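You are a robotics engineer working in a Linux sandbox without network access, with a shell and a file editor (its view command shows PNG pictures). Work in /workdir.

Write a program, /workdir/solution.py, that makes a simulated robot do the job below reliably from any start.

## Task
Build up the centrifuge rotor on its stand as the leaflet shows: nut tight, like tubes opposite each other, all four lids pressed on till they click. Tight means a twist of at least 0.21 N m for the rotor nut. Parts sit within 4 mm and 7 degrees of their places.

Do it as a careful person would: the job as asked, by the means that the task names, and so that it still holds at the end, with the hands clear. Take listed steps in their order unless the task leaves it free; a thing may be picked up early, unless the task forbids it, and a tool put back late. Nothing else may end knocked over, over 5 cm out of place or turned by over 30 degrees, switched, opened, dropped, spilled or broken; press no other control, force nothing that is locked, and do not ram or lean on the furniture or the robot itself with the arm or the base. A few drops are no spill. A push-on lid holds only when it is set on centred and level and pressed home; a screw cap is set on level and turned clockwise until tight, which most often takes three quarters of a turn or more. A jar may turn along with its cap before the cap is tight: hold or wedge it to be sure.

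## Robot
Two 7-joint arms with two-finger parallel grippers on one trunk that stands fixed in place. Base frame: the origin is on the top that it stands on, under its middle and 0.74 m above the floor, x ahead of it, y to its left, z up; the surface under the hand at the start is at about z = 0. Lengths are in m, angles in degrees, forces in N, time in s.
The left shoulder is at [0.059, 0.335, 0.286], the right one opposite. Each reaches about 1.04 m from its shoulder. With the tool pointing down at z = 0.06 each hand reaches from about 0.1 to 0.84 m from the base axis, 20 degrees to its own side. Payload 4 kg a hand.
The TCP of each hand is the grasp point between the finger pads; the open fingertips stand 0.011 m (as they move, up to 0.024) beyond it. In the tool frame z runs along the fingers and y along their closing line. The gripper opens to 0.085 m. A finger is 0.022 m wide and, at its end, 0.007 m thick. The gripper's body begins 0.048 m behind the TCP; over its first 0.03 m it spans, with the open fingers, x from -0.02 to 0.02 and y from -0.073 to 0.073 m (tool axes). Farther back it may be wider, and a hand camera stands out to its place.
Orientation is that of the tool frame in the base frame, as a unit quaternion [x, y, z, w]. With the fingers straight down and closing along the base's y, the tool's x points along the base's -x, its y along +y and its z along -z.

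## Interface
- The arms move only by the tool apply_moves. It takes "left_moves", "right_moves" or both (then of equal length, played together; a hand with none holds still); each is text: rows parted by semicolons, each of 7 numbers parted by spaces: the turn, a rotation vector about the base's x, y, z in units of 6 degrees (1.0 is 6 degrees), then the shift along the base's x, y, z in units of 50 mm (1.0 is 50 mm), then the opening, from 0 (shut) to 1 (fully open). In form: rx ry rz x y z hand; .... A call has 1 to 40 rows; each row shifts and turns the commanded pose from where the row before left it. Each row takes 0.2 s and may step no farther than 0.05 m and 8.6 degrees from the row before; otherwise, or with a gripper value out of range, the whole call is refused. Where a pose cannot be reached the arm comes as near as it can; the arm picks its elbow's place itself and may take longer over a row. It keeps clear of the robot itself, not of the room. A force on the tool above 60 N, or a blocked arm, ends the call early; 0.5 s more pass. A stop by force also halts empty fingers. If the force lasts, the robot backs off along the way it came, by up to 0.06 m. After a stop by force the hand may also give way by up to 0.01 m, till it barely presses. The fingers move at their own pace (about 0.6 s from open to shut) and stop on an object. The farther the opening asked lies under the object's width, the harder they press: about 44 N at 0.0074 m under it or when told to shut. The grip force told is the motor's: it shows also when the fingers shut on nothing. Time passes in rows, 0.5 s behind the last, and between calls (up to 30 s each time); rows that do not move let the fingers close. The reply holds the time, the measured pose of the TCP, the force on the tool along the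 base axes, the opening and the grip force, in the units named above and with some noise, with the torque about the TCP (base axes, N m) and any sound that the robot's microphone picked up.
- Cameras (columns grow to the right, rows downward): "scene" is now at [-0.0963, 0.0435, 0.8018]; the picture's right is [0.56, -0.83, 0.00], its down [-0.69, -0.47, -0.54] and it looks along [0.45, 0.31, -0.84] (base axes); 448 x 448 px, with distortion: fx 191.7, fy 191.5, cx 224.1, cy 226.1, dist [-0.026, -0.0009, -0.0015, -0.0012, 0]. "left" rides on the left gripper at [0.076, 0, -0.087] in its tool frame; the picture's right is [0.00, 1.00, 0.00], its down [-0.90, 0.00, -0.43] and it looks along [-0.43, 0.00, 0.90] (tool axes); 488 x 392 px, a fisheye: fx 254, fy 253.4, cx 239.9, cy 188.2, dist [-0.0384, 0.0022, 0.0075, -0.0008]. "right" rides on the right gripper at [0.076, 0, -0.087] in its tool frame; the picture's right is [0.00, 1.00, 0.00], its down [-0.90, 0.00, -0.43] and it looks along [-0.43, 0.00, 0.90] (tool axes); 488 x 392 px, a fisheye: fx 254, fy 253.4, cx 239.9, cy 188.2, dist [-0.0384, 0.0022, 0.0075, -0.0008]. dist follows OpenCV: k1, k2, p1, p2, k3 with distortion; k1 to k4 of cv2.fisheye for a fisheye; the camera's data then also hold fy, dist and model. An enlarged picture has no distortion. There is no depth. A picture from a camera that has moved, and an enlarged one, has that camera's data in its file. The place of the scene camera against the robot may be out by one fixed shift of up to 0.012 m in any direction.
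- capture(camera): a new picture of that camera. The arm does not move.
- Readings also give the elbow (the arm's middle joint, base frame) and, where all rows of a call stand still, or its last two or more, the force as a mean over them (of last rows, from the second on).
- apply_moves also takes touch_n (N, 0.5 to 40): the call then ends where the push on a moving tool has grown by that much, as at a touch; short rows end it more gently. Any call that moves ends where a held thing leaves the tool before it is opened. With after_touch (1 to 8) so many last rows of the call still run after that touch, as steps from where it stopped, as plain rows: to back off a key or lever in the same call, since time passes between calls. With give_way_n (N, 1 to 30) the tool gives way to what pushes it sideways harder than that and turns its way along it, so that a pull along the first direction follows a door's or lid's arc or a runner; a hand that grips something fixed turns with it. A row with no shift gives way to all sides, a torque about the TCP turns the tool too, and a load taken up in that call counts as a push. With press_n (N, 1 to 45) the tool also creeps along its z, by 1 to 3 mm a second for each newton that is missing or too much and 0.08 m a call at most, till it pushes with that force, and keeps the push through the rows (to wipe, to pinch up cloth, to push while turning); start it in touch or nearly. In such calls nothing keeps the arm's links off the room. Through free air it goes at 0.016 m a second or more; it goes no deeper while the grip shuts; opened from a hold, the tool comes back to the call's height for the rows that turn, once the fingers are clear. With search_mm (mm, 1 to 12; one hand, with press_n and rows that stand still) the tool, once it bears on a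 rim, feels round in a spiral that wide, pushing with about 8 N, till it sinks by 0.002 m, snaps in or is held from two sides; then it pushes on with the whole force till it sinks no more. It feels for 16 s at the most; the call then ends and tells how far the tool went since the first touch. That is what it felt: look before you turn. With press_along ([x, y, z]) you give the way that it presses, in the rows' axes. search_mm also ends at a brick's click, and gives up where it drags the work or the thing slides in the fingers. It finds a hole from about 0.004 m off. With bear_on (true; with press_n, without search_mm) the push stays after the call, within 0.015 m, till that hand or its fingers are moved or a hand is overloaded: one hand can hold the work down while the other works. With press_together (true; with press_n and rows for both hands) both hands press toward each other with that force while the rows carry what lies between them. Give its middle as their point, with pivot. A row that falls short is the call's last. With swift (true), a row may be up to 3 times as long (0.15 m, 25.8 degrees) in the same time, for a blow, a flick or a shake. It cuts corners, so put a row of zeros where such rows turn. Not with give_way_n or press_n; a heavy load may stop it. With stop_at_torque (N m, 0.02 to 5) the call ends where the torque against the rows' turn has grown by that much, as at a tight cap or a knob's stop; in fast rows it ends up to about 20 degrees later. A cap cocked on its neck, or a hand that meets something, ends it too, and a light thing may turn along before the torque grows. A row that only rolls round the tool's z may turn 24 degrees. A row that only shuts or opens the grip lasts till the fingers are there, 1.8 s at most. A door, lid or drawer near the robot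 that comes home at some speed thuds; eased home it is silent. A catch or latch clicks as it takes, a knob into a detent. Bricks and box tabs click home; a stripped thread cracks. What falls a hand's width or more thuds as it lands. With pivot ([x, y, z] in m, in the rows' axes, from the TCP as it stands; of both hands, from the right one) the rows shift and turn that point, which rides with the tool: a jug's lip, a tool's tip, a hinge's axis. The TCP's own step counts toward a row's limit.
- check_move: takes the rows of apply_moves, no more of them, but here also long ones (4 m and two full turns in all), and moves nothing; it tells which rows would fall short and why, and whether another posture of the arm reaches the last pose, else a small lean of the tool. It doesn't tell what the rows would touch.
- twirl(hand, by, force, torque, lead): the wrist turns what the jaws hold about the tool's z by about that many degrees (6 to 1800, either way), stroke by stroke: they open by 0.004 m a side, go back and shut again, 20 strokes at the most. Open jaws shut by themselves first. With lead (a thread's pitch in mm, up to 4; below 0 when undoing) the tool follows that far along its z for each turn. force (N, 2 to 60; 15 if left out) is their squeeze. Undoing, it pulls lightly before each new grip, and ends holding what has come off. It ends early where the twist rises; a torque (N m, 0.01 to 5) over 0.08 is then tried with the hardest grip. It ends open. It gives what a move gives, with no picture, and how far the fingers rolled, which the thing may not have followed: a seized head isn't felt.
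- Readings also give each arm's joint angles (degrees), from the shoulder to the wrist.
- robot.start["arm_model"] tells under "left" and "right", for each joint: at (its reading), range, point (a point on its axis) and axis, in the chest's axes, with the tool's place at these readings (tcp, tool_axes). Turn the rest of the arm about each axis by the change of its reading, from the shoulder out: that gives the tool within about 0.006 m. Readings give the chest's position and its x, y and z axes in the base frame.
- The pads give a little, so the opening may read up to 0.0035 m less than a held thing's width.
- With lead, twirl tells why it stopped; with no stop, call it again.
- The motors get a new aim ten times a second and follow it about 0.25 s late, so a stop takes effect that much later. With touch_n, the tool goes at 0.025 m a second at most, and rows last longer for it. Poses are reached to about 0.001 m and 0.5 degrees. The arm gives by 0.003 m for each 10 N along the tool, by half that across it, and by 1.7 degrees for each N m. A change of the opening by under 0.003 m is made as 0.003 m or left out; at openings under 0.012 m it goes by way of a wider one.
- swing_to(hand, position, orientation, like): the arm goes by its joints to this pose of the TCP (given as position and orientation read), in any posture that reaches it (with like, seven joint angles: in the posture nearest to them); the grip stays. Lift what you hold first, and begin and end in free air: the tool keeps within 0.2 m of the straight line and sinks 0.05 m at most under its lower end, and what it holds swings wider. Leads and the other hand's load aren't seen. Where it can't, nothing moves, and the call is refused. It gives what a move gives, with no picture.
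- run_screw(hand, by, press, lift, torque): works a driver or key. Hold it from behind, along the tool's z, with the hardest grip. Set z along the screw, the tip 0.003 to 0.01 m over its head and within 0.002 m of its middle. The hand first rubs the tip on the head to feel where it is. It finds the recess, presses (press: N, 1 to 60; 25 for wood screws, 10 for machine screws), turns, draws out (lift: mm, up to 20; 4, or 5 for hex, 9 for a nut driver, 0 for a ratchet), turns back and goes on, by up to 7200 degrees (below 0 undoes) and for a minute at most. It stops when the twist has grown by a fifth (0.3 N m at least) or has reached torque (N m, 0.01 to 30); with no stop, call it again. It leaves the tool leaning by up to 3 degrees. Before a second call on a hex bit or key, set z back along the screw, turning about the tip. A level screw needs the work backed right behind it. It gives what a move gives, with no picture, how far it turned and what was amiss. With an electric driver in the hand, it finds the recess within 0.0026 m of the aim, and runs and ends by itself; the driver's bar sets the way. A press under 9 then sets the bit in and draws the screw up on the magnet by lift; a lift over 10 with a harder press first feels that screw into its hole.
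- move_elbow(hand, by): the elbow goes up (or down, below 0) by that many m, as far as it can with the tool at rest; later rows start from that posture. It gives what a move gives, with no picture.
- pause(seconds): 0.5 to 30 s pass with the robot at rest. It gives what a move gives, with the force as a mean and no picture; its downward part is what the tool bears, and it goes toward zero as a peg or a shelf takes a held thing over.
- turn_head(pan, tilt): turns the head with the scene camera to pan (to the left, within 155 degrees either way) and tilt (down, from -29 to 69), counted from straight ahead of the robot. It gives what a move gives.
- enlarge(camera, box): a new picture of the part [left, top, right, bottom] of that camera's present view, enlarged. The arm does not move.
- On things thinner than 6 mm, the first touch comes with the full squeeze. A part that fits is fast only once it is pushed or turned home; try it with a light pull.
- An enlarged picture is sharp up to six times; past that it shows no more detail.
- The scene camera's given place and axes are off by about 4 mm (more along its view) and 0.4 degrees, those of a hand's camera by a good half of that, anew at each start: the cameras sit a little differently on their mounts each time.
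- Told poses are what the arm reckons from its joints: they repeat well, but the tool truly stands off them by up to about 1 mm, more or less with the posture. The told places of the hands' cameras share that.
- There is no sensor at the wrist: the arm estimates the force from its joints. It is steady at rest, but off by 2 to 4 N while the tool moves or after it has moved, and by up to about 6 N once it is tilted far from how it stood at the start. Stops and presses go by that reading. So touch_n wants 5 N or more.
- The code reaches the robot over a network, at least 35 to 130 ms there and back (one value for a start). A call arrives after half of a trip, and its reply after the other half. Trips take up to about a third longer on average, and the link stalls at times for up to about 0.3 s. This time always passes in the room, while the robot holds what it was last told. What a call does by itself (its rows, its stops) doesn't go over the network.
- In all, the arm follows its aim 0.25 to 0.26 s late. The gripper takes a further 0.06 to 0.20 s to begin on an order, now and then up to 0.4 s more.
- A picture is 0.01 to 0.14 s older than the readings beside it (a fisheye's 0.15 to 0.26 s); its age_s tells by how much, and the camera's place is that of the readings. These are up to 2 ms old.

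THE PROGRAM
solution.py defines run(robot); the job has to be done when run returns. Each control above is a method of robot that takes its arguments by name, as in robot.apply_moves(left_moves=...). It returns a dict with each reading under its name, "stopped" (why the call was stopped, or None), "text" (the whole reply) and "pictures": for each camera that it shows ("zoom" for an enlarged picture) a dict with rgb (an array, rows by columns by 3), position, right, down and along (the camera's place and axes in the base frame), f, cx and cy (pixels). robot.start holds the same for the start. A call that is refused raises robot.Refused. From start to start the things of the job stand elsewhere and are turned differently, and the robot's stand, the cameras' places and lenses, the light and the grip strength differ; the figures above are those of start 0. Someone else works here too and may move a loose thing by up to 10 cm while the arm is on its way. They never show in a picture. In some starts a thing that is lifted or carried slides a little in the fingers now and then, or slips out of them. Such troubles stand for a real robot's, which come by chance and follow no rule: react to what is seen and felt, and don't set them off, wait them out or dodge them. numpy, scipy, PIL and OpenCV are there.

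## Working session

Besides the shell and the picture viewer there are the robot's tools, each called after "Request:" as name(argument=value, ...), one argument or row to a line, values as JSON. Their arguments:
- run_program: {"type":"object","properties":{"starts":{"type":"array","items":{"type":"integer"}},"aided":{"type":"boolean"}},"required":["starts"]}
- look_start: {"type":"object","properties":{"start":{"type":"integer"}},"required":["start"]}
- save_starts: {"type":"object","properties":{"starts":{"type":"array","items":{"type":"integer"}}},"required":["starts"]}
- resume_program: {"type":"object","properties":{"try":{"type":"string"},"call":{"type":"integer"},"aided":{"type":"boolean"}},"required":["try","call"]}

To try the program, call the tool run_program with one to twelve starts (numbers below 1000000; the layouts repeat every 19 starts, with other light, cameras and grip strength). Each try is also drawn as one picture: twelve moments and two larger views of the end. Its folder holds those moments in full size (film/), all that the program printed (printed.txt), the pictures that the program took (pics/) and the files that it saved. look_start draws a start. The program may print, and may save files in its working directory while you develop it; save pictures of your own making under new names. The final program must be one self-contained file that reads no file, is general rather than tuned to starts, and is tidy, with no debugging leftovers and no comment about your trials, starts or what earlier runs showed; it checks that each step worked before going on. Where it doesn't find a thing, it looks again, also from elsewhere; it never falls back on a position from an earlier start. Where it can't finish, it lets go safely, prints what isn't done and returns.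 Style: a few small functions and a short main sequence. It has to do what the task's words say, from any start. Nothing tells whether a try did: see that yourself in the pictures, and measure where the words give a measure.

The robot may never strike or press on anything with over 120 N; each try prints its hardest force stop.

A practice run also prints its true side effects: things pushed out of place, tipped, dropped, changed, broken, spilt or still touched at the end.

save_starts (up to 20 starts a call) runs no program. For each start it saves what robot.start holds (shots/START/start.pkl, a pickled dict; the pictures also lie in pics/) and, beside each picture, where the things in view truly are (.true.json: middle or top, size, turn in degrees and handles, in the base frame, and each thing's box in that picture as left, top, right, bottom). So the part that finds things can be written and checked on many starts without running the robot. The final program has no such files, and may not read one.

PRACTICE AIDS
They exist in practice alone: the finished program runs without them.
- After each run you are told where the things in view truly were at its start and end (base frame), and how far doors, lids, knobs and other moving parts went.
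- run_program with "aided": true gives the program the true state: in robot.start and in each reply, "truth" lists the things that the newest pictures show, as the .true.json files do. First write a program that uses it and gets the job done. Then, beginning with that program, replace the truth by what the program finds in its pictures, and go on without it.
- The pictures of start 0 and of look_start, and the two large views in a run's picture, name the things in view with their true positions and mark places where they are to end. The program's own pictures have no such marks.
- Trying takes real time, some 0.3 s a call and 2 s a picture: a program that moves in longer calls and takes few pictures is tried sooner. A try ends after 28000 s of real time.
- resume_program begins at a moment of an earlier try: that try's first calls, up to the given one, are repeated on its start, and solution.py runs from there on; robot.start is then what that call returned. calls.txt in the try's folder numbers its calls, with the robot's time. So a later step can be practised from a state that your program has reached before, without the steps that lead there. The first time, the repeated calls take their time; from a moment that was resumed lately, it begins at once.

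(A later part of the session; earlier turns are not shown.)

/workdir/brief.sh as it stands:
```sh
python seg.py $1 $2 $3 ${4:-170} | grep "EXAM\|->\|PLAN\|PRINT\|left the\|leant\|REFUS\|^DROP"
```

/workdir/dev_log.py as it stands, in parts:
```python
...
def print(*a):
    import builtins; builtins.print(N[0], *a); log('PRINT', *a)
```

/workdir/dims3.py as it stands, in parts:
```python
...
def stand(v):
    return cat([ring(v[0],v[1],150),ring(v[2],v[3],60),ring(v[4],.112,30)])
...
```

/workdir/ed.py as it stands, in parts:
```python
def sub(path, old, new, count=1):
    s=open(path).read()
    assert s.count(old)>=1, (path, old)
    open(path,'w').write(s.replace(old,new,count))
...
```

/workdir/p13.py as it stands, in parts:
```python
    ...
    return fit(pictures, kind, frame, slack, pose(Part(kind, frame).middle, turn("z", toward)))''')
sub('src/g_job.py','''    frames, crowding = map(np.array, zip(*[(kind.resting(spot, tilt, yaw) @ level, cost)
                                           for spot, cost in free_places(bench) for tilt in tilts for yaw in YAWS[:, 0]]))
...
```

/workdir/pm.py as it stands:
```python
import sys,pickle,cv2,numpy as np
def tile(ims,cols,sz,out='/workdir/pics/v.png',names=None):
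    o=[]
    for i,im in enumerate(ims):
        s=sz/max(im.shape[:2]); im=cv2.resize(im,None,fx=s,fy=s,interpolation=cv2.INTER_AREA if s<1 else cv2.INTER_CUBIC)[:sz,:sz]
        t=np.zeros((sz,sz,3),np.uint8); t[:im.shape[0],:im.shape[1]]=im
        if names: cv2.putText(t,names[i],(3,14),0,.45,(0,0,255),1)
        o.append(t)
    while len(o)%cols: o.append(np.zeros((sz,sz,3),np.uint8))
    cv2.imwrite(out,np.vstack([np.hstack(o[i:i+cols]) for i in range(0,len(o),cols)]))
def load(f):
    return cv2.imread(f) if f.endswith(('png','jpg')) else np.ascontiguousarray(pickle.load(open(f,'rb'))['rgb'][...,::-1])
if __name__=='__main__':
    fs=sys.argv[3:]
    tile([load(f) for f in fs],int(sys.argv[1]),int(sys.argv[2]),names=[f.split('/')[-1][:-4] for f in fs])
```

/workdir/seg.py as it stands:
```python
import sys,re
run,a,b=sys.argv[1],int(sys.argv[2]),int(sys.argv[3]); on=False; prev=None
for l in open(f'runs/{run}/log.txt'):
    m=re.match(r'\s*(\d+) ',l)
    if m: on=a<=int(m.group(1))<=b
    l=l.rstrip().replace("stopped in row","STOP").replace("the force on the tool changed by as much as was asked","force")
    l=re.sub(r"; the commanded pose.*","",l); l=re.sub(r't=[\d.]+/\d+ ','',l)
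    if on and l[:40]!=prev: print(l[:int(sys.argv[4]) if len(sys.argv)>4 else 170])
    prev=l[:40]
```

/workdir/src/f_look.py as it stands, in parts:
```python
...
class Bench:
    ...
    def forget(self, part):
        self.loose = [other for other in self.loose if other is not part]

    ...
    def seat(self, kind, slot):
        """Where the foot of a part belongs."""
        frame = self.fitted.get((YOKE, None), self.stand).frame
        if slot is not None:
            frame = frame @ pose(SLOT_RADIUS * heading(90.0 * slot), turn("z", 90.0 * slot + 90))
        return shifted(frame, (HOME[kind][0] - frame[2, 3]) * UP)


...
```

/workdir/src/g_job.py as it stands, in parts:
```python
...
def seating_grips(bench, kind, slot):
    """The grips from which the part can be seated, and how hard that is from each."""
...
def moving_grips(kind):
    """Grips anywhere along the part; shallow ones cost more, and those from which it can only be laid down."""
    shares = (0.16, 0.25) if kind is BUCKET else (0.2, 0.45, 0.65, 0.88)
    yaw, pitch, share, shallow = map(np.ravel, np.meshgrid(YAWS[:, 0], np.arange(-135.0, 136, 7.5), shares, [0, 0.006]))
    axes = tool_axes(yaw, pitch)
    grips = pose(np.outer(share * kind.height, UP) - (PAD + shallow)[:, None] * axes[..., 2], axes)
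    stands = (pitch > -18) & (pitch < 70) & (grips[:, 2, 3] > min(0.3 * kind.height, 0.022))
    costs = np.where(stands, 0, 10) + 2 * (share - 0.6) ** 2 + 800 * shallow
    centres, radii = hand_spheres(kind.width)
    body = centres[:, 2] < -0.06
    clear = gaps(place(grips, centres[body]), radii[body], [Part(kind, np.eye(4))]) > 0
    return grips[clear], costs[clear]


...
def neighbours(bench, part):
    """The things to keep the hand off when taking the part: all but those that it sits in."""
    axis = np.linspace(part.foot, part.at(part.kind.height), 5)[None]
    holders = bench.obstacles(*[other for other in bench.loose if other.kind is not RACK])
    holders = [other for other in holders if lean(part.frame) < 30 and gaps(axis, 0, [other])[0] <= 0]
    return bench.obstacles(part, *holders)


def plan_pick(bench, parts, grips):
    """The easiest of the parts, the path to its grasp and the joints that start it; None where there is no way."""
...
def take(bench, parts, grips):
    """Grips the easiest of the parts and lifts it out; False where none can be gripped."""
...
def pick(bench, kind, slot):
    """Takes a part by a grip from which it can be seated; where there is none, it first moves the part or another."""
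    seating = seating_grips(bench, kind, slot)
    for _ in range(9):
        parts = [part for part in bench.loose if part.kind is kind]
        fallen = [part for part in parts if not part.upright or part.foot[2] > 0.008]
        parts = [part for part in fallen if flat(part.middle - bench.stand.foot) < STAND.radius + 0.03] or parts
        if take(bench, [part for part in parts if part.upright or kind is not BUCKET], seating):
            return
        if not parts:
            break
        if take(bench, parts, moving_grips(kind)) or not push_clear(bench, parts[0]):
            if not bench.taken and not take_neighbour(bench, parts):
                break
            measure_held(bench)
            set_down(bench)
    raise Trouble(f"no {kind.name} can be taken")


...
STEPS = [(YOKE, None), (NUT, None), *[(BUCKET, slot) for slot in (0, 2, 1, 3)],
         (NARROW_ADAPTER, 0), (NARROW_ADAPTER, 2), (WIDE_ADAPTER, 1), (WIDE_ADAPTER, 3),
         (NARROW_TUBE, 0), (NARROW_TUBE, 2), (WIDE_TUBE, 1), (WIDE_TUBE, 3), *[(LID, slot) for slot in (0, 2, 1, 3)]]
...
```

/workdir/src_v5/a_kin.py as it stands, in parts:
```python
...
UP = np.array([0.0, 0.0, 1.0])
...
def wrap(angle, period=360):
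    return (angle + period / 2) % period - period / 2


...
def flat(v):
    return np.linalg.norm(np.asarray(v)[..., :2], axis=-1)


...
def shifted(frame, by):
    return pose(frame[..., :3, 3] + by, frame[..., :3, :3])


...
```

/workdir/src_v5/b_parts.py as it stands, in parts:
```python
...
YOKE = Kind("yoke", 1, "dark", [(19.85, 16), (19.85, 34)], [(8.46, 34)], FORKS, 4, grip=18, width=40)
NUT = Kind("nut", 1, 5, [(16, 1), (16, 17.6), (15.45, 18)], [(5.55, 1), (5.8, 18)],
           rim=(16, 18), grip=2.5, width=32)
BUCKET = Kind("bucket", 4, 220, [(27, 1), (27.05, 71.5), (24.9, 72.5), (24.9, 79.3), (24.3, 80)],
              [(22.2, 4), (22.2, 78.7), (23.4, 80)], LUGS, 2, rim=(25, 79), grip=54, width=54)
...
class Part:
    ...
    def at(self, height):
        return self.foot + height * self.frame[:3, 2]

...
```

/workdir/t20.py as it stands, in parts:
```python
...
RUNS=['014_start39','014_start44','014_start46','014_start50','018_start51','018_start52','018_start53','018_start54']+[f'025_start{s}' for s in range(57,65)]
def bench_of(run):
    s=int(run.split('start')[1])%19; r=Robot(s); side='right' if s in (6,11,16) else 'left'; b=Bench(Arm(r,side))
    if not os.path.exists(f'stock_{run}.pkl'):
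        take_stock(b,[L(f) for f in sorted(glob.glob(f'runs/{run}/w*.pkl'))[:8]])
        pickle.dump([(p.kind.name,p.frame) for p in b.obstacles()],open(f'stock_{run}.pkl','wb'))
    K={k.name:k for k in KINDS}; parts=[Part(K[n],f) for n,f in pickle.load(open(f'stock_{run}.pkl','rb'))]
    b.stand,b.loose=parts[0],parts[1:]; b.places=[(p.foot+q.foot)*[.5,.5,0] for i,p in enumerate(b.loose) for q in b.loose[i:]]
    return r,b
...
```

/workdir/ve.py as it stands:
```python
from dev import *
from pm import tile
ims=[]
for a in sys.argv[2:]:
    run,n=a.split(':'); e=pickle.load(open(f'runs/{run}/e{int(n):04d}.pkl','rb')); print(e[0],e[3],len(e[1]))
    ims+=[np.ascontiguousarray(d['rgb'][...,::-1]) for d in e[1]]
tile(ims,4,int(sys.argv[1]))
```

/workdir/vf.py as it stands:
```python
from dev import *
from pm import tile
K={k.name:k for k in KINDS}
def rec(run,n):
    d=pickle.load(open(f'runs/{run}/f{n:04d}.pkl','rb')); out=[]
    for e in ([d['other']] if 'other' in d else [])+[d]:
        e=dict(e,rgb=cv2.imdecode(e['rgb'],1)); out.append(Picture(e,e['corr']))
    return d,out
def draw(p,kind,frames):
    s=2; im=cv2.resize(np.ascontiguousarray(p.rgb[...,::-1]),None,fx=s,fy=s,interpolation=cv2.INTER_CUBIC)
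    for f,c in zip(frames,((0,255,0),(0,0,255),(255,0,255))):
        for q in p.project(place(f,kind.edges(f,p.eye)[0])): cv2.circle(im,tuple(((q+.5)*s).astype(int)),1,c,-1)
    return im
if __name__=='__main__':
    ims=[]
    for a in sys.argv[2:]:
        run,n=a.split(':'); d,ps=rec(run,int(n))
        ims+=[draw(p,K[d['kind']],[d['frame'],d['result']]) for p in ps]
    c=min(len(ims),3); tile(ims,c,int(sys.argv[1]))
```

Request:
run_program(
  starts=[78,87,81,83],
  aided=true,
)

```text
start 78: the program ran to its end; ended at 2645 s after 1128 calls; force stops 0; side effects: none; picture: runs/036_start78/film.png
truly, at the start (base frame, m): rotor stand middle [0.6, 0.32, 0.056], turned 180.0 degrees; rotor yoke middle [0.867, 0.284, 0.017], turned -179.0 degrees; rotor bucket middle [0.424, 0.554, 0.04], turned -22.0 degrees; wide tube adapter middle [0.766, 0.436, 0.044], turned -87.0 degrees; wide harvest tube middle [0.728, 0.168, 0.058], turned 90.0 degrees; rotor bucket middle [0.519, 0.558, 0.04], turned -173.0 degrees; narrow tube adapter middle [0.612, 0.518, 0.044], turned 78.0 degrees; narrow harvest tube middle [0.38, 0.313, 0.063], turned -164.0 degrees; rotor bucket middle [0.37, 0.437, 0.04], turned 7.0 degrees; wide tube adapter middle [0.838, 0.569, 0.044], turned -149.0 degrees; wide harvest tube middle [0.178, 0.25, 0.058], turned 85.0 degrees; rotor bucket middle [0.192, 0.336, 0.04], turned -14.0 degrees; narrow tube adapter middle [0.744, 0.509, 0.044], turned -140.0 degrees; narrow harvest tube middle [0.319, 0.296, 0.063], turned -164.0 degrees; rotor nut middle [0.678, 0.577, 0.009], turned 78.0 degrees; bucket lid middle [0.23, 0.541, 0.03], turned 177.0 degrees
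truly, at the end (base frame, m): rotor stand middle [0.6, 0.32, 0.056], turned 180.0 degrees; rotor yoke middle [0.6, 0.32, 0.078], turned 70.0 degrees; rotor bucket middle [0.674, 0.293, 0.053], turned 160.0 degrees; wide tube adapter middle [0.528, 0.347, 0.061], turned -119.0 degrees; rotor bucket middle [0.628, 0.393, 0.053], turned -110.0 degrees; narrow tube adapter middle [0.574, 0.248, 0.061], turned 93.0 degrees; rotor bucket middle [0.574, 0.247, 0.053], turned -110.0 degrees; wide tube adapter middle [0.674, 0.293, 0.061], turned -137.0 degrees; rotor bucket middle [0.527, 0.347, 0.053], turned 160.0 degrees; narrow tube adapter middle [0.628, 0.392, 0.061], turned -104.0 degrees; narrow harvest tube middle [0.574, 0.248, 0.079], turned -175.0 degrees; rotor nut middle [0.6, 0.32, 0.104], turned 50.0 degrees; bucket lid middle [0.628, 0.392, 0.116], turned 67.0 degrees; bucket lid middle [0.574, 0.247, 0.116], turned 12.0 degrees; bucket lid middle [0.527, 0.347, 0.116], turned -3.0 degrees; bucket lid middle [0.674, 0.293, 0.115], turned -130.0 degrees
56 DROP yoke 0.75
58 Looking again: forced drop
119 Looking again: the hand fell short (stopped in row 3 (left hand): the force on the tool changed by as much as was asked; the commanded pose now lies on the row's line, as far along as the tool got)
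261 DROP bucket 0.55
263 Looking again: forced drop
434 Looking again: the narrow adapter has slipped out
531 Looking again: swing_to was refused: it found no way there; nothing moved
537 Looking again: swing_to was refused: it found no way there; nothing moved
592 DROP wide adapter 0.36
594 Looking again: forced drop
647 Looking again: the wide adapter has slipped out
806 DROP wide tube 0.89
808 Looking again: forced drop
983 DROP lid 0.25
985 Looking again: forced drop
1128 fitted 18

start 87: the program ran to its end; ended at 1499 s after 544 calls; force stops 0; side effects: none; picture: runs/036_start87/film.png
truly, at the start (base frame, m): rotor stand middle [0.5, -0.12, 0.056], turned 0.0 degrees; rotor yoke middle [0.239, -0.072, 0.017], turned 18.0 degrees; rotor bucket middle [0.516, -0.366, 0.04], turned 92.0 degrees; wide tube adapter middle [0.338, -0.264, 0.044], turned 23.0 degrees; wide harvest tube middle [0.55, 0.028, 0.058], turned 98.0 degrees; rotor bucket middle [0.602, -0.355, 0.04], turned 171.0 degrees; narrow tube adapter middle [0.17, -0.358, 0.044], turned 140.0 degrees; narrow harvest tube middle [0.661, -0.049, 0.063], turned 2.0 degrees; rotor bucket middle [0.704, -0.133, 0.04], turned -3.0 degrees; wide tube adapter middle [0.483, -0.282, 0.044], turned 43.0 degrees; wide harvest tube middle [0.797, -0.059, 0.058], turned -72.0 degrees; rotor bucket middle [0.791, -0.166, 0.04], turned 90.0 degrees; narrow tube adapter middle [0.379, -0.355, 0.044], turned 160.0 degrees; narrow harvest tube middle [0.725, -0.047, 0.063], turned 2.0 degrees; rotor nut middle [0.719, -0.364, 0.009], turned -152.0 degrees; bucket lid middle [0.76, -0.248, 0.03], turned 95.0 degrees
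truly, at the end (base frame, m): rotor stand middle [0.5, -0.12, 0.056], turned 0.0 degrees; rotor yoke middle [0.5, -0.12, 0.078], turned -30.0 degrees; rotor bucket middle [0.663, -0.359, 0.04], turned 59.0 degrees; wide tube adapter middle [0.338, -0.264, 0.044], turned 23.0 degrees; wide harvest tube middle [0.55, 0.028, 0.058], turned 98.0 degrees; rotor bucket middle [0.54, -0.053, 0.053], turned -121.0 degrees; narrow tube adapter middle [0.17, -0.358, 0.044], turned 140.0 degrees; narrow harvest tube middle [0.661, -0.049, 0.063], turned 2.0 degrees; rotor bucket middle [0.704, -0.133, 0.04], turned -3.0 degrees; wide tube adapter middle [0.483, -0.282, 0.044], turned 43.0 degrees; wide harvest tube middle [0.797, -0.059, 0.058], turned -72.0 degrees; rotor bucket middle [0.791, -0.166, 0.04], turned 90.0 degrees; narrow tube adapter middle [0.379, -0.355, 0.044], turned 160.0 degrees; narrow harvest tube middle [0.725, -0.047, 0.063], turned 2.0 degrees; rotor nut middle [0.5, -0.12, 0.104], turned -129.0 degrees; bucket lid middle [0.76, -0.248, 0.03], turned 95.0 degrees
56 DROP yoke 0.02
58 Looking again: forced drop
101 Looking again: the hand fell short (None)
248 Looking again: the hand fell short (stopped in row 3 (right hand): the force on the tool changed by as much as was asked; the commanded pose now lies on the row's line, as far along as the tool got)
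303 DROP bucket 0.56
305 Looking again: forced drop
543 Looking again: no bucket can be taken
543 Looking again: enough surveys
543 Looking again: enough surveys
543 Looking again: enough surveys
543 Looking again: enough surveys
543 Looking again: enough surveys
543 Looking again: enough surveys
543 Looking again: enough surveys
543 FAILED bucket
544 fitted 3

start 81: the program ran to its end; ended at 3953 s after 1468 calls; force stops 0; side effects: rot lid2 broken; picture: runs/036_start81/film.png
truly, at the start (base frame, m): rotor stand middle [0.611, 0.328, 0.056], turned -179.0 degrees; rotor yoke middle [0.879, 0.274, 0.017], turned -176.0 degrees; rotor bucket middle [0.354, 0.559, 0.04], turned -53.0 degrees; wide tube adapter middle [0.719, 0.56, 0.044], turned 138.0 degrees; wide harvest tube middle [0.308, 0.259, 0.058], turned -103.0 degrees; rotor bucket middle [0.462, 0.55, 0.04], turned -105.0 degrees; narrow tube adapter middle [0.801, 0.435, 0.044], turned -166.0 degrees; narrow harvest tube middle [0.447, 0.241, 0.063], turned 172.0 degrees; rotor bucket middle [0.452, 0.456, 0.04], turned 171.0 degrees; wide tube adapter middle [0.849, 0.518, 0.044], turned -29.0 degrees; wide harvest tube middle [0.308, 0.334, 0.058], turned -177.0 degrees; rotor bucket middle [0.329, 0.412, 0.04], turned -108.0 degrees; narrow tube adapter middle [0.572, 0.521, 0.044], turned 60.0 degrees; narrow harvest tube middle [0.384, 0.25, 0.063], turned 172.0 degrees; rotor nut middle [0.448, 0.357, 0.009], turned 148.0 degrees; bucket lid middle [0.218, 0.278, 0.03], turned -165.0 degrees
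truly, at the end (base frame, m): rotor stand middle [0.611, 0.328, 0.056], turned -179.0 degrees; rotor yoke middle [0.61, 0.328, 0.078], turned -141.0 degrees; rotor bucket middle [0.672, 0.376, 0.053], turned 39.0 degrees; wide tube adapter middle [0.563, 0.389, 0.061], turned 129.0 degrees; wide harvest tube middle [0.661, 0.268, 0.079], turned -170.0 degrees; rotor bucket middle [0.562, 0.388, 0.053], turned -51.0 degrees; narrow tube adapter middle [0.55, 0.277, 0.061], turned -83.0 degrees; narrow harvest tube middle [0.674, 0.376, 0.079], turned -176.0 degrees; rotor bucket middle [0.55, 0.278, 0.053], turned 40.0 degrees; wide tube adapter middle [0.661, 0.268, 0.061], turned -66.0 degrees; wide harvest tube middle [0.564, 0.389, 0.079], turned -127.0 degrees; rotor bucket middle [0.661, 0.267, 0.053], turned -51.0 degrees; narrow tube adapter middle [0.673, 0.376, 0.061], turned 39.0 degrees; narrow harvest tube middle [0.55, 0.277, 0.079], turned 172.0 degrees; rotor nut middle [0.611, 0.328, 0.104], turned -159.0 degrees; bucket lid middle [0.55, 0.278, 0.116], turned 84.0 degrees
82 DROP nut 0.04
84 Looking again: forced drop
280 DROP bucket 0.02
282 Looking again: forced drop
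428 DROP narrow adapter 0.42
430 Looking again: forced drop
484 Looking again: swing_to was refused: it found no way there; nothing moved
617 DROP wide tube 0.06
619 Looking again: forced drop
804 DROP lid 0.77
806 Looking again: forced drop
1132 Looking again: no lid can be taken
1394 Looking again: no lid can be taken
1467 Looking again: no lid can be taken
1467 Looking again: enough surveys
1467 Looking again: enough surveys
1467 Looking again: enough surveys
1467 Looking again: enough surveys
1467 Looking again: enough surveys
1467 Looking again: enough surveys
1467 Looking again: enough surveys
1467 FAILED lid
1468 fitted 17

start 83: the program ran to its end; ended at 657 s after 244 calls; force stops 0; side effects: none; picture: runs/036_start83/film.png
truly, at the start (base frame, m): rotor stand middle [0.614, 0.197, 0.056], turned 170.0 degrees; rotor yoke middle [0.874, 0.178, 0.017], turned -109.0 degrees; rotor bucket middle [0.608, 0.382, 0.04], turned -100.0 degrees; wide tube adapter middle [0.708, 0.371, 0.044], turned -72.0 degrees; wide harvest tube middle [0.223, 0.093, 0.058], turned 118.0 degrees; rotor bucket middle [0.405, 0.371, 0.04], turned -95.0 degrees; narrow tube adapter middle [0.839, 0.463, 0.044], turned 64.0 degrees; narrow harvest tube middle [0.44, 0.212, 0.063], turned -178.0 degrees; rotor bucket middle [0.32, 0.308, 0.04], turned -170.0 degrees; wide tube adapter middle [0.465, 0.445, 0.044], turned -96.0 degrees; wide harvest tube middle [0.179, 0.205, 0.058], turned 139.0 degrees; rotor bucket middle [0.231, 0.314, 0.04], turned 91.0 degrees; narrow tube adapter middle [0.685, 0.465, 0.044], turned -55.0 degrees; narrow harvest tube middle [0.376, 0.21, 0.063], turned -178.0 degrees; rotor nut middle [0.251, 0.382, 0.009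], turned -76.0 degrees; bucket lid middle [0.372, 0.452, 0.03], turned 179.0 degrees
truly, at the end (base frame, m): rotor stand middle [0.614, 0.197, 0.056], turned 170.0 degrees; rotor yoke middle [0.614, 0.197, 0.078], turned -140.0 degrees; rotor bucket middle [0.608, 0.382, 0.04], turned -100.0 degrees; wide tube adapter middle [0.708, 0.371, 0.044], turned -72.0 degrees; wide harvest tube middle [0.223, 0.093, 0.058], turned 118.0 degrees; rotor bucket middle [0.405, 0.371, 0.04], turned -95.0 degrees; narrow tube adapter middle [0.839, 0.463, 0.044], turned 64.0 degrees; narrow harvest tube middle [0.44, 0.212, 0.063], turned -178.0 degrees; rotor bucket middle [0.32, 0.308, 0.04], turned -170.0 degrees; wide tube adapter middle [0.465, 0.445, 0.044], turned -96.0 degrees; wide harvest tube middle [0.179, 0.205, 0.058], turned 139.0 degrees; rotor bucket middle [0.231, 0.314, 0.04], turned 91.0 degrees; narrow tube adapter middle [0.685, 0.465, 0.044], turned -55.0 degrees; narrow harvest tube middle [0.376, 0.21, 0.063], turned -178.0 degrees; rotor nut middle [0.583, 0.25, 0.03], turned -13.0 degrees; bucket lid middle [0.372, 0.452, 0.03], turned 179.0 degrees
83 DROP nut 0.13
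85 Looking again: forced drop
148 Looking again: the nut is not where it was
243 Looking again: no nut can be taken
243 Looking again: enough surveys
243 Looking again: enough surveys
243 Looking again: enough surveys
243 Looking again: enough surveys
243 Looking again: enough surveys
243 Looking again: enough surveys
243 Looking again: enough surveys
243 FAILED nut
244 fitted 1
```

```bash
cd /workdir; bash brief.sh 036_start87 300 545 | cut -c1-140 | head -24; echo; bash brief.sh 036_start81 800 1135 | cut -c1-140 | head -30; echo; bash brief.sh 036_start83 80 245 | cut -c1-140 | head -24
```

```text
DROP bucket 0.562 [435.7 -184.0 169.6]
PRINT DROP bucket 0.56
PRINT Looking again: forced drop
EXAMINE [477.5 -209.0 0.0] ['bucket']
  -> ('bucket', '[469.3 -184.5 95.8]', 'tilt', 48, 'yaw', -24, 0.5) 63
PLAN none []
PLAN bucket move h=27 at [469.3 -184.5 95.8] tilt 48 yaw -4 pitch 1 roll -21
PLAN none [('bucket', '[707.5 -134.0 40.0]', 0), ('bucket', '[792.5 -169.0 40.0]', 0), ('bucket', '[662.5 -361.5 40.0]', 0)]
PLAN bucket move h=27 at [662.5 -361.5 40.0] tilt 0 yaw -80 pitch 45 roll 0
PLAN bucket move h=27 at [664.2 -363.0 40.0] tilt 0 yaw -79 pitch 45 roll 0
PLAN none [('bucket', '[707.5 -134.0 40.0]', 0), ('bucket', '[792.5 -169.0 40.0]', 0), ('bucket', '[662.5 -361.5 40.0]', 0)]
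PLAN bucket move h=27 at [662.5 -361.5 40.0] tilt 0 yaw -80 pitch 45 roll 0
PLAN bucket move h=27 at [663.9 -361.6 40.0] tilt 0 yaw 73 pitch 45 roll 0
394 REFUSED swing_to was refused: it found no way there; nothing moved
PLAN none [('bucket', '[707.5 -134.0 40.0]', 0), ('bucket', '[792.5 -169.0 40.0]', 0), ('bucket', '[662.5 -361.5 40.0]', 0)]
PLAN bucket move h=27 at [662.5 -361.5 40.0] tilt 0 yaw -79 pitch 45 roll 0
PLAN bucket move h=27 at [663.5 -363.6 40.0] tilt 0 yaw -80 pitch 45 roll 0
PLAN none [('bucket', '[707.5 -134.0 40.0]', 0), ('bucket', '[792.5 -169.0 40.0]', 0), ('bucket', '[662.5 -361.5 40.0]', 0)]
PLAN bucket move h=27 at [662.5 -361.5 40.0] tilt 0 yaw -80 pitch 45 roll 0
PLAN bucket move h=27 at [662.7 -362.0 40.0] tilt 0 yaw 75 pitch 45 roll 0
440 REFUSED swing_to was refused: it found no way there; nothing moved
PLAN none [('bucket', '[707.5 -134.0 40.0]', 0), ('bucket', '[792.5 -169.0 40.0]', 0), ('bucket', '[662.5 -361.5 40.0]', 0)]
PLAN bucket move h=27 at [662.5 -361.5 40.0] tilt 0 yaw -79 pitch 45 roll 0
PLAN bucket move h=27 at [662.9 -363.2 40.0] tilt 0 yaw -80 pitch 45 roll 0

DROP lid 0.772 [554.1 365.1 170.5]
PRINT DROP lid 0.77
PRINT Looking again: forced drop
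EXAMINE [467.5 599.0 0.0] ['lid']
  -> None 40
EXAMINE [661.2 328.9 0.0] ['lid']
  -> None 49
EXAMINE [611.2 378.9 0.0] ['lid']
  -> None 53
EXAMINE [561.2 328.9 0.0] ['lid']
  -> None 54
EXAMINE [611.2 278.9 0.0] ['lid']
  -> None 53
EXAMINE [360.0 596.5 0.0] ['lid']
  -> None 36
EXAMINE [727.5 599.0 0.0] ['lid']
  -> None 28
EXAMINE [685.0 229.0 0.0] ['lid']
  -> None 33
EXAMINE [585.0 229.0 0.0] ['lid']
  -> None 43
EXAMINE [540.0 601.5 0.0] ['lid']
  -> None 39
EXAMINE [357.5 536.5 0.0] ['lid']
  -> None 32
EXAMINE [877.5 596.5 0.0] ['lid']
  -> None 27
EXAMINE [682.5 -296.0 0.0] ['lid']
  -> None 25
EXAMINE [547.5 71.5 0.0] ['lid']

DROP nut 0.131 [576.4 238.9 169.4]
PRINT DROP nut 0.13
PRINT Looking again: forced drop
EXAMINE [664.3 196.5 0.0] ['nut']
  -> None 30
EXAMINE [614.3 246.5 0.0] ['nut']
  -> None 48
EXAMINE [564.3 196.5 0.0] ['nut']
  -> None 19
EXAMINE [614.3 146.5 0.0] ['nut']
  -> None 14
EXAMINE [357.5 -278.5 0.0] ['nut']
  -> ('nut', '[355.2 -284.7 -0.1]', 'tilt', 6, 'yaw', -13, 0.24) 36
PLAN nut direct h=34 at [355.2 -284.7 -0.1] tilt 6 yaw -25 pitch 9 roll 1
PRINT Looking again: the nut is not where it was
EXAMINE [664.3 196.5 0.0] ['nut']
  -> None 24
EXAMINE [614.3 246.5 0.0] ['nut']
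  -> None 45
EXAMINE [564.3 196.5 0.0] ['nut']
  -> None 17
EXAMINE [614.3 146.5 0.0] ['nut']
  -> None 14
PLAN none []
```

```bash
cd /workdir && ls runs/036_start83/e*.pkl | head -5 | tr '\n' ' '; python seg.py 036_start87 340 375 150 | cut -c1-150 | head -36; python ve.py 300 036_start83:$(ls runs/036_start83/e*.pkl | sed -n 2p | sed 's/.*e0*//;s/.pkl//') 036_start87:$(ls runs/036_start87/e*.pkl | tail -1 | sed 's/.*e0*//;s/.pkl//')
```

```text
runs/036_start83/e0114.pkl runs/036_start83/e0126.pkl runs/036_start83/e0129.pkl runs/036_start83/e0132.pkl runs/036_start83/e0144.pkl 341 swing  p=[527.5 -121.5 324.4] F=[0.0 -1.1 -0.4] w=85.3 q=[26, 35, -2, 55, 7, 98, 32]
  -> ('bucket', '[469.3 -184.5 95.8]', 'tilt', 48, 'yaw', -24, 0.5) 63
PLAN none []
PLAN bucket move h=27 at [469.3 -184.5 95.8] tilt 48 yaw -4 pitch 1 roll -21
344 swing  p=[448.4 -263.6 310.1] F=[-0.3 1.0 -0.3] w=85.3 q=[-6, 11, 1, 98, -22, 73, 10]
345 apply  p=[451.6 -232.0 222.4] F=[-1.1 0.3 -0.1] w=85.3
   346 fit bucket held score 0.49 foot [442.2 -172.7 68.9] d=[-0.0 -0.3 -0.0][-0.0 0.0 -0.1] truth-fit [-0.3 1.9 0.2] tilt 48
347 apply  p=[453.2 -215.2 176.9] F=[-0.5 -0.8 -1.3] w=66.4
348 apply {'touch_n': 8} p=[454.9 -181.9 91.8] F=[-0.5 -1.0 -0.7] w=66.4
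   349 fit bucket held score 0.45 foot [442.1 -172.7 69.3] d=[-0.2 0.0 0.4][0.0 0.0 0.0] truth-fit [-0.1 1.8 -0.2] tilt 48
350 apply  p=[454.7 -181.1 94.3] F=[-1.8 0.3 4.2] w=54.5
351 apply  p=[455.4 -182.5 193.3] F=[0.2 -0.5 -2.0] w=54.0
   352 fit bucket held score 0.34 foot [440.2 -172.0 165.7] d=[-0.0 1.0 -4.0][-0.0 -0.0 -0.0] truth-fit [2.6 1.2 1.7] tilt 49
   352 fit bucket held score 0.38 foot [434.9 -173.4 170.6] d=[5.0 0.9 -3.8][-0.0 -6.6 -0.0] truth-fit [4.7 1.6 -0.1] tilt 49
353 apply  p=[455.5 -182.1 309.9] F=[0.1 0.0 -2.5] w=54.0
354 swing  p=[646.5 -255.6 309.4] F=[0.1 0.9 -2.2] w=54.0 q=[28, 48, 1, 50, 42, 97, -108]
355 apply  p=[662.3 -352.7 172.8] F=[-0.6 0.8 -2.6] w=54.0
356 apply {'touch_n': 8} p=[662.5 -353.1 29.4] F=[0.0 0.1 0.7] w=54.0
357 apply  p=[662.1 -352.7 28.4] F=[0.1 1.0 -0.7] w=84.4
358 apply  p=[662.0 -352.3 168.3] F=[0.3 -0.9 -1.4] w=84.4
359 apply  p=[644.8 -254.4 309.4] F=[0.0 0.2 -1.3] w=84.4
PLAN none [('bucket', '[707.5 -134.0 40.0]', 0), ('bucket', '[792.5 -169.0 40.0]', 0), ('bucket', '[662.5 -361.5 40.0]', 0)]
PLAN bucket move h=27 at [662.5 -361.5 40.0] tilt 0 yaw -80 pitch 45 roll 0
360 swing  p=[643.3 -255.4 310.2] F=[-0.4 -0.4 -0.7] w=84.4 q=[36, 47, 20, 52, 29, 92, -102]
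361 apply  p=[661.7 -354.1 166.9] F=[-0.5 1.0 -1.7] w=84.4
   362 fit bucket score 0.68 foot [664.2 -363.0 0.0] d=[0.9 2.1 0.0][0.0 0.0 0.7] truth-fit [0.8 2.0 0.0] tilt 0
PLAN bucket move h=27 at [664.2 -363.0 40.0] tilt 0 yaw -79 pitch 45 roll 0
363 apply  p=[660.5 -353.6 307.2] F=[-0.2 0.5 -1.6] w=84.4
364 swing  p=[643.6 -256.8 309.8] F=[0.3 0.6 -1.1] w=84.4 q=[36, 47, 20, 53, 30, 91, -102]
365 apply  p=[663.8 -355.2 168.7] F=[-0.4 -0.2 -0.7] w=84.4
   366 fit bucket score 0.68 foot [664.7 -362.5 0.0] d=[-0.7 0.3 0.0][0.0 0.0 0.2] truth-fit [0.3 1.5 0.0] tilt 0
367 apply  p=[662.5 -355.6 113.2] F=[0.4 -0.7 -0.3] w=66.4
368 apply {'touch_n': 8} p=[662.9 -355.5 27.5] F=[0.0 0.1 -1.4] w=66.4
   369 fit bucket score 0.62 foot [664.3 -363.2 0.5] d=[0.8 -0.1 0.5][0.0 0.0 0.0] truth-fit [0.7 2.2 -0.5] tilt 0
370 apply  p=[663.1 -354.9 28.8] F=[-0.1 1.0 1.2] w=54.0
371 apply  p=[597.2 -258.8 198.4] F=[0.1 0.4 -2.7] w=54.0
[0.61432185 0.24654039 0.        ] ['nut'] 4
[ 0.4775 -0.209   0.    ] ['bucket'] 4
```

View /workdir/pics/v.png

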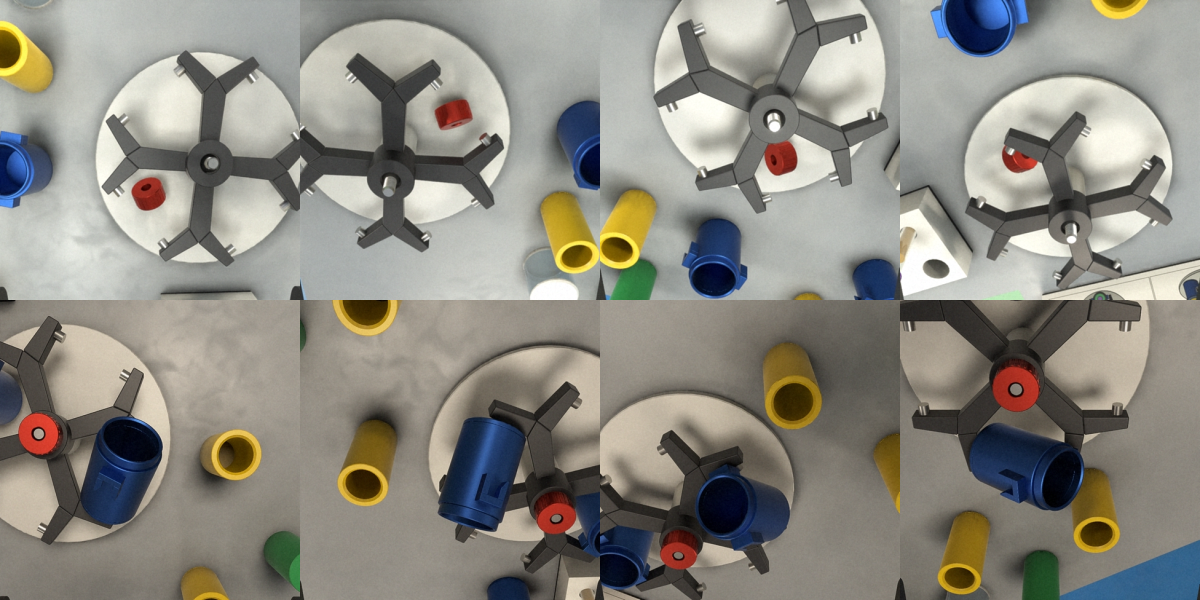

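```bash
cd /workdir && python seg.py 036_start87 236 249 170 | cut -c1-170; echo; python seg.py 036_start78 112 120 170| cut -c1-170; echo; python seg.py 034_start76 217 228 170| cut -c1-170; echo;  python seg.py 036_start87 95 102 170| cut -c1-170
```

```text
236 apply  p=[485.8 -61.1 220.1] F=[0.2 0.6 -0.6] w=85.3
   237 fit bucket 2v score 0.55 foot [541.0 -54.9 13.6] d=[1.1 0.4 0.6][0.0 0.0 -0.5] truth-fit [-1.0 1.9 -0.6] tilt 0
238 apply  p=[486.1 -60.5 310.4] F=[0.5 -0.7 -0.4] w=85.3
PLAN bucket direct h=77 at [515.0 -366.5 40.0] tilt 0 yaw -20 pitch 10 roll 0
239 swing  p=[498.5 -360.0 309.8] F=[-0.6 0.0 -0.4] w=85.3 q=[1, 12, 3, 94, 3, 65, -19]
240 apply  p=[512.4 -366.6 217.1] F=[-0.3 0.6 -1.3] w=85.3
   241 fit bucket score 0.58 foot [515.7 -367.5 0.0] d=[0.7 -1.0 0.0][0.0 0.0 2.0] truth-fit [0.3 1.5 0.0] tilt 0
PLAN bucket direct h=77 at [515.7 -367.5 40.0] tilt 0 yaw -18 pitch 10 roll 0
242 apply  p=[512.4 -366.5 310.3] F=[-0.9 0.3 -0.4] w=85.3
243 swing  p=[498.7 -361.8 310.4] F=[0.5 0.1 -0.1] w=85.3 q=[-3, 12, 0, 94, 3, 65, -16]
244 apply  p=[513.9 -367.0 216.4] F=[-0.1 -0.4 0.9] w=85.3
   246 fit bucket score 0.58 foot [515.7 -367.8 0.0] d=[0.0 -0.3 0.0][0.0 0.0 -0.1] truth-fit [0.3 1.8 0.0] tilt 0
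247 apply  p=[513.4 -367.1 113.9] F=[0.3 -0.4 -0.4] w=66.4
248 apply {'touch_n': 8} p=[514.1 -367.1 86.3] F=[-1.1 -1.4 1.1] w=66.0  ["STOP 3 (right hand): force
PRINT Looking again: the hand fell short (STOP 3 (right hand): force
249 apply  p=[514.8 -367.5 225.5] F=[-0.4 0.6 -0.6] w=66.4

112 apply  p=[856.6 309.7 175.0] F=[2.8 -0.7 -0.3] w=70.3
113 apply  p=[772.9 261.1 310.1] F=[1.9 -0.3 -0.2] w=70.3
PLAN none [('yoke', '[863.7 315.2 17.0]', 0)]
PLAN yoke move h=32 at [863.7 315.2 17.0] tilt 0 yaw -6 pitch 22 roll 0
114 swing  p=[806.7 321.0 309.3] F=[3.9 -0.9 1.7] w=70.3 q=[0, 49, -1, 36, -1, 73, 6]
115 apply  p=[859.9 315.3 172.6] F=[2.3 -0.2 0.3] w=70.3
   117 fit yoke score 0.55 foot [865.6 314.8 0.0] d=[1.7 -0.9 0.0][0.0 0.0 0.4] truth-fit [-0.6 -0.8 0.0] tilt 0
118 apply  p=[862.1 315.8 67.8] F=[2.8 -1.6 -0.7] w=52.3
119 apply {'touch_n': 8} p=[862.5 314.7 39.3] F=[2.1 -0.1 1.8] w=52.3  ["STOP 3 (left hand): force
PRINT Looking again: the hand fell short (STOP 3 (left hand): force
120 apply  p=[862.1 314.5 179.0] F=[4.2 -1.3 0.2] w=52.3

218 swing  p=[442.3 372.8 310.0] F=[0.2 0.7 1.3] w=85.1 q=[20, 22, 33, 83, -4, 91, -147]
219 apply  p=[419.8 380.0 217.2] F=[0.4 1.4 2.0] w=85.1
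   220 fit bucket score 0.55 foot [415.9 377.8 0.0] d=[-1.6 -3.7 0.0][0.0 0.0 -73.6] truth-fit [0.1 0.2 0.0] tilt 0
PLAN bucket direct h=78 at [415.9 377.8 40.0] tilt 0 yaw -94 pitch 15 roll 0
221 apply  p=[420.0 380.0 310.9] F=[0.5 1.7 1.3] w=85.1
222 swing  p=[417.7 404.9 310.0] F=[-0.5 1.5 0.8] w=85.1 q=[-24, 13, -1, 93, -13, 81, 119]
223 apply  p=[415.6 380.0 217.5] F=[-0.6 0.9 0.6] w=85.1
   225 fit bucket score 0.56 foot [416.2 378.7 0.0] d=[-0.7 0.6 0.0][0.0 0.0 -0.3] truth-fit [-0.2 -0.7 0.0] tilt 0
226 apply  p=[416.1 381.6 114.3] F=[0.8 1.2 1.4] w=66.0
227 apply {'touch_n': 8} p=[417.9 381.7 99.1] F=[0.0 1.3 3.3] w=66.4  ["STOP 2 (left hand): force
PRINT Looking again: the hand fell short (STOP 2 (left hand): force
228 apply  p=[416.2 381.1 239.2] F=[-0.6 1.6 0.6] w=66.0

97 swing  p=[522.9 -172.4 309.6] F=[-0.5 -0.4 -0.8] w=84.8 q=[20, 25, 2, 74, 0, 81, 11]
98 apply  p=[523.2 -172.3 190.7] F=[0.3 -1.3 -0.2] w=84.8
   100 fit yoke score 0.52 foot [523.1 -173.0 11.3] d=[-0.1 0.4 -0.0][0.0 0.0 -0.2] truth-fit [-0.1 3.0 0.7] tilt 0
101 apply  p=[525.8 -173.2 85.8] F=[0.1 -2.6 9.7] w=52.4
PRINT Looking again: the hand fell short (None)
102 apply  p=[524.4 -174.7 219.4] F=[0.0 0.1 0.1] w=52.0
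```

```bash
cd /workdir && grep -a "^248 " runs/036_start87/log.txt | cut -c1-700; grep -a "^227 " runs/034_start76/log.txt | cut -c1-700;  grep -a "^119 " runs/036_start78/log.txt | cut -c1-700; python vf.py 400 036_start87:246 034_start76:225 036_start78:117; python seg.py 036_start87 283 300 150 | cut -c1-150
```

```text
248 apply {'touch_n': 8} t=774.5/761 p=[514.1 -367.1 86.3] F=[-1.1 -1.4 1.1] w=66.0  ["stopped in row 3 (right hand): the force on the tool changed by as much as was asked; the commanded pose now lies on the row's line, as far along as the tool got"]
227 apply {'touch_n': 8} t=707.3/709 p=[417.9 381.7 99.1] F=[0.0 1.3 3.3] w=66.4  ["stopped in row 2 (left hand): the force on the tool changed by as much as was asked; the commanded pose now lies on the row's line, as far along as the tool got"]
119 apply {'touch_n': 8} t=328.2/371 p=[862.5 314.7 39.3] F=[2.1 -0.1 1.8] w=52.3  ["stopped in row 3 (left hand): the force on the tool changed by as much as was asked; the commanded pose now lies on the row's line, as far along as the tool got"]
285 swing  p=[615.3 -233.9 323.9] F=[-0.1 -0.4 0.2] w=85.3 q=[13, 43, -2, 40, 9, 103, 47]
  -> ('bucket', '[561.8 -321.5 39.7]', 'tilt', 0, 'yaw', -176, 0.51) 58
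PLAN bucket direct h=77 at [561.8 -321.5 39.7] tilt 0 yaw 24 pitch 10 roll 0
288 swing  p=[545.5 -329.2 310.3] F=[0.8 0.0 0.0] w=85.3 q=[-2, 18, 1, 85, -5, 68, 29]
289 apply  p=[559.3 -320.9 216.4] F=[-0.2 -0.1 0.2] w=85.3
   290 fit bucket score 0.57 foot [561.6 -321.9 -0.3] d=[-0.2 -0.4 0.0][0.0 -0.0 -0.1] truth-fit [0.4 2.9 0.3] tilt 0
PLAN bucket direct h=77 at [561.6 -321.9 39.7] tilt 0 yaw 24 pitch 10 roll 0
291 apply  p=[559.4 -321.7 310.4] F=[0.4 0.4 -1.3] w=85.3
292 swing  p=[545.6 -329.4 309.6] F=[0.7 0.7 0.0] w=85.3 q=[-3, 18, 1, 85, -5, 68, 29]
293 apply  p=[559.0 -322.1 216.5] F=[1.5 0.0 0.1] w=85.3
   295 fit bucket score 0.58 foot [561.5 -321.7 -0.3] d=[-0.1 0.2 -0.0][-0.0 -0.0 0.6] truth-fit [0.6 2.7 0.3] tilt 0
296 apply  p=[559.5 -323.0 114.6] F=[-0.2 0.5 -0.1] w=66.4
297 apply {'touch_n': 8} p=[559.9 -322.2 76.5] F=[-0.3 0.2 0.7] w=66.4
   298 fit bucket score 0.52 foot [561.2 -321.6 0.2] d=[-0.3 0.1 0.5][-0.0 -0.0 0.0] truth-fit [0.9 2.6 -0.2] tilt 0
299 apply  p=[559.9 -322.1 76.6] F=[-0.2 0.5 1.0] w=54.0
300 apply  p=[550.4 -290.2 247.0] F=[-0.1 -0.9 -2.1] w=54.0
```

View /workdir/pics/v.png

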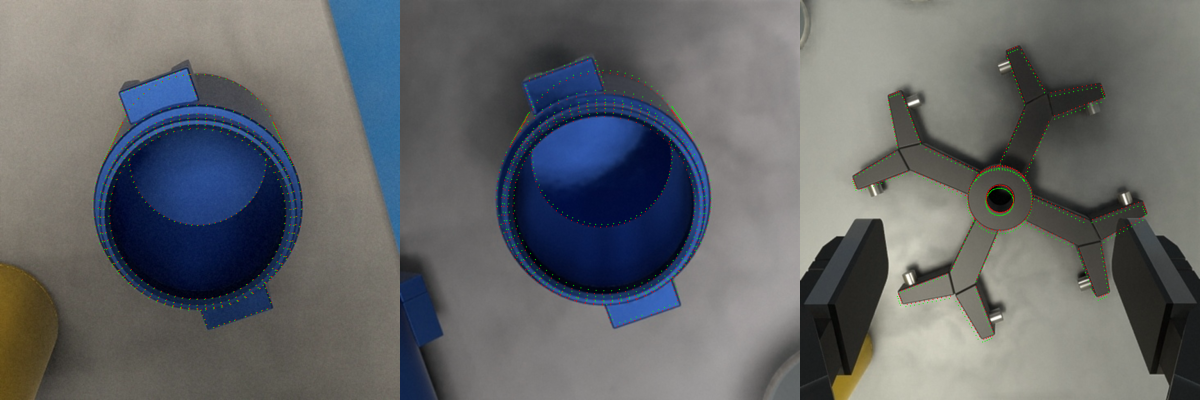

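```bash
cd /workdir && python - <<'EOF'
from ed import *
sub('src/g_job.py','''    seating = seating_grips(bench, kind, slot)
    for _ in range(9):
''','''    for _ in range(9):
''')
sub('src/g_job.py','''        if take(bench, [part for part in parts if part.upright or kind is not BUCKET], seating):
            return
''','''        ready = [part for part in parts if part.upright or kind is not BUCKET]
        if take(bench, ready, seating_grips(bench, kind, slot)):
            return
''')
sub('src/g_job.py','''    costs = np.where(stands, 0, 10) + 2 * (share - 0.6) ** 2 + 800 * shallow
''','''    costs = np.where(stands, 0, 10) + 2 * (share - 0.6) ** 2 + 800 * shallow + (kind is YOKE) * (wrap(yaw, 90) / 9) ** 2
''')
sub('src/g_job.py','axis = np.linspace(part.foot, part.at(part.kind.height), 5)[None]','axis = np.linspace(part.at(0.003), part.at(part.kind.height), 5)[None]')
EOF
awk 'length>120{print FILENAME":"FNR}' src/*.py; cat > t42.py <<'EOF'
# re-taking a seated part must stay possible
from t20 import *
r,b=bench_of(RUNS[0])
for kind,slot in STEPS:
    p=min([p for p in b.loose if p.kind is kind],key=lambda p:flat(p.foot-b.stand.foot)); b.forget(p)
    f=b.seat(kind,slot); p=Part(kind,f)
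    print(kind.name,slot,bool(plan_pick(b,[p],seating_grips(b,kind,slot))),end='; ')
    b.fitted[kind,slot]=Part(kind,shifted(f,-.009*UP) if kind is NUT else f)
EOF
python t42.py
```

```text
yoke None True; nut None True; bucket 0 True; bucket 2 True; bucket 1 True; bucket 3 True; narrow adapter 0 True; narrow adapter 2 True; wide adapter 1 True; wide adapter 3 True; narrow tube 0 True; narrow tube 2 True; wide tube 1 True; wide tube 3 True; lid 0 True; lid 2 True; lid 1 True; lid 3 True; 
```

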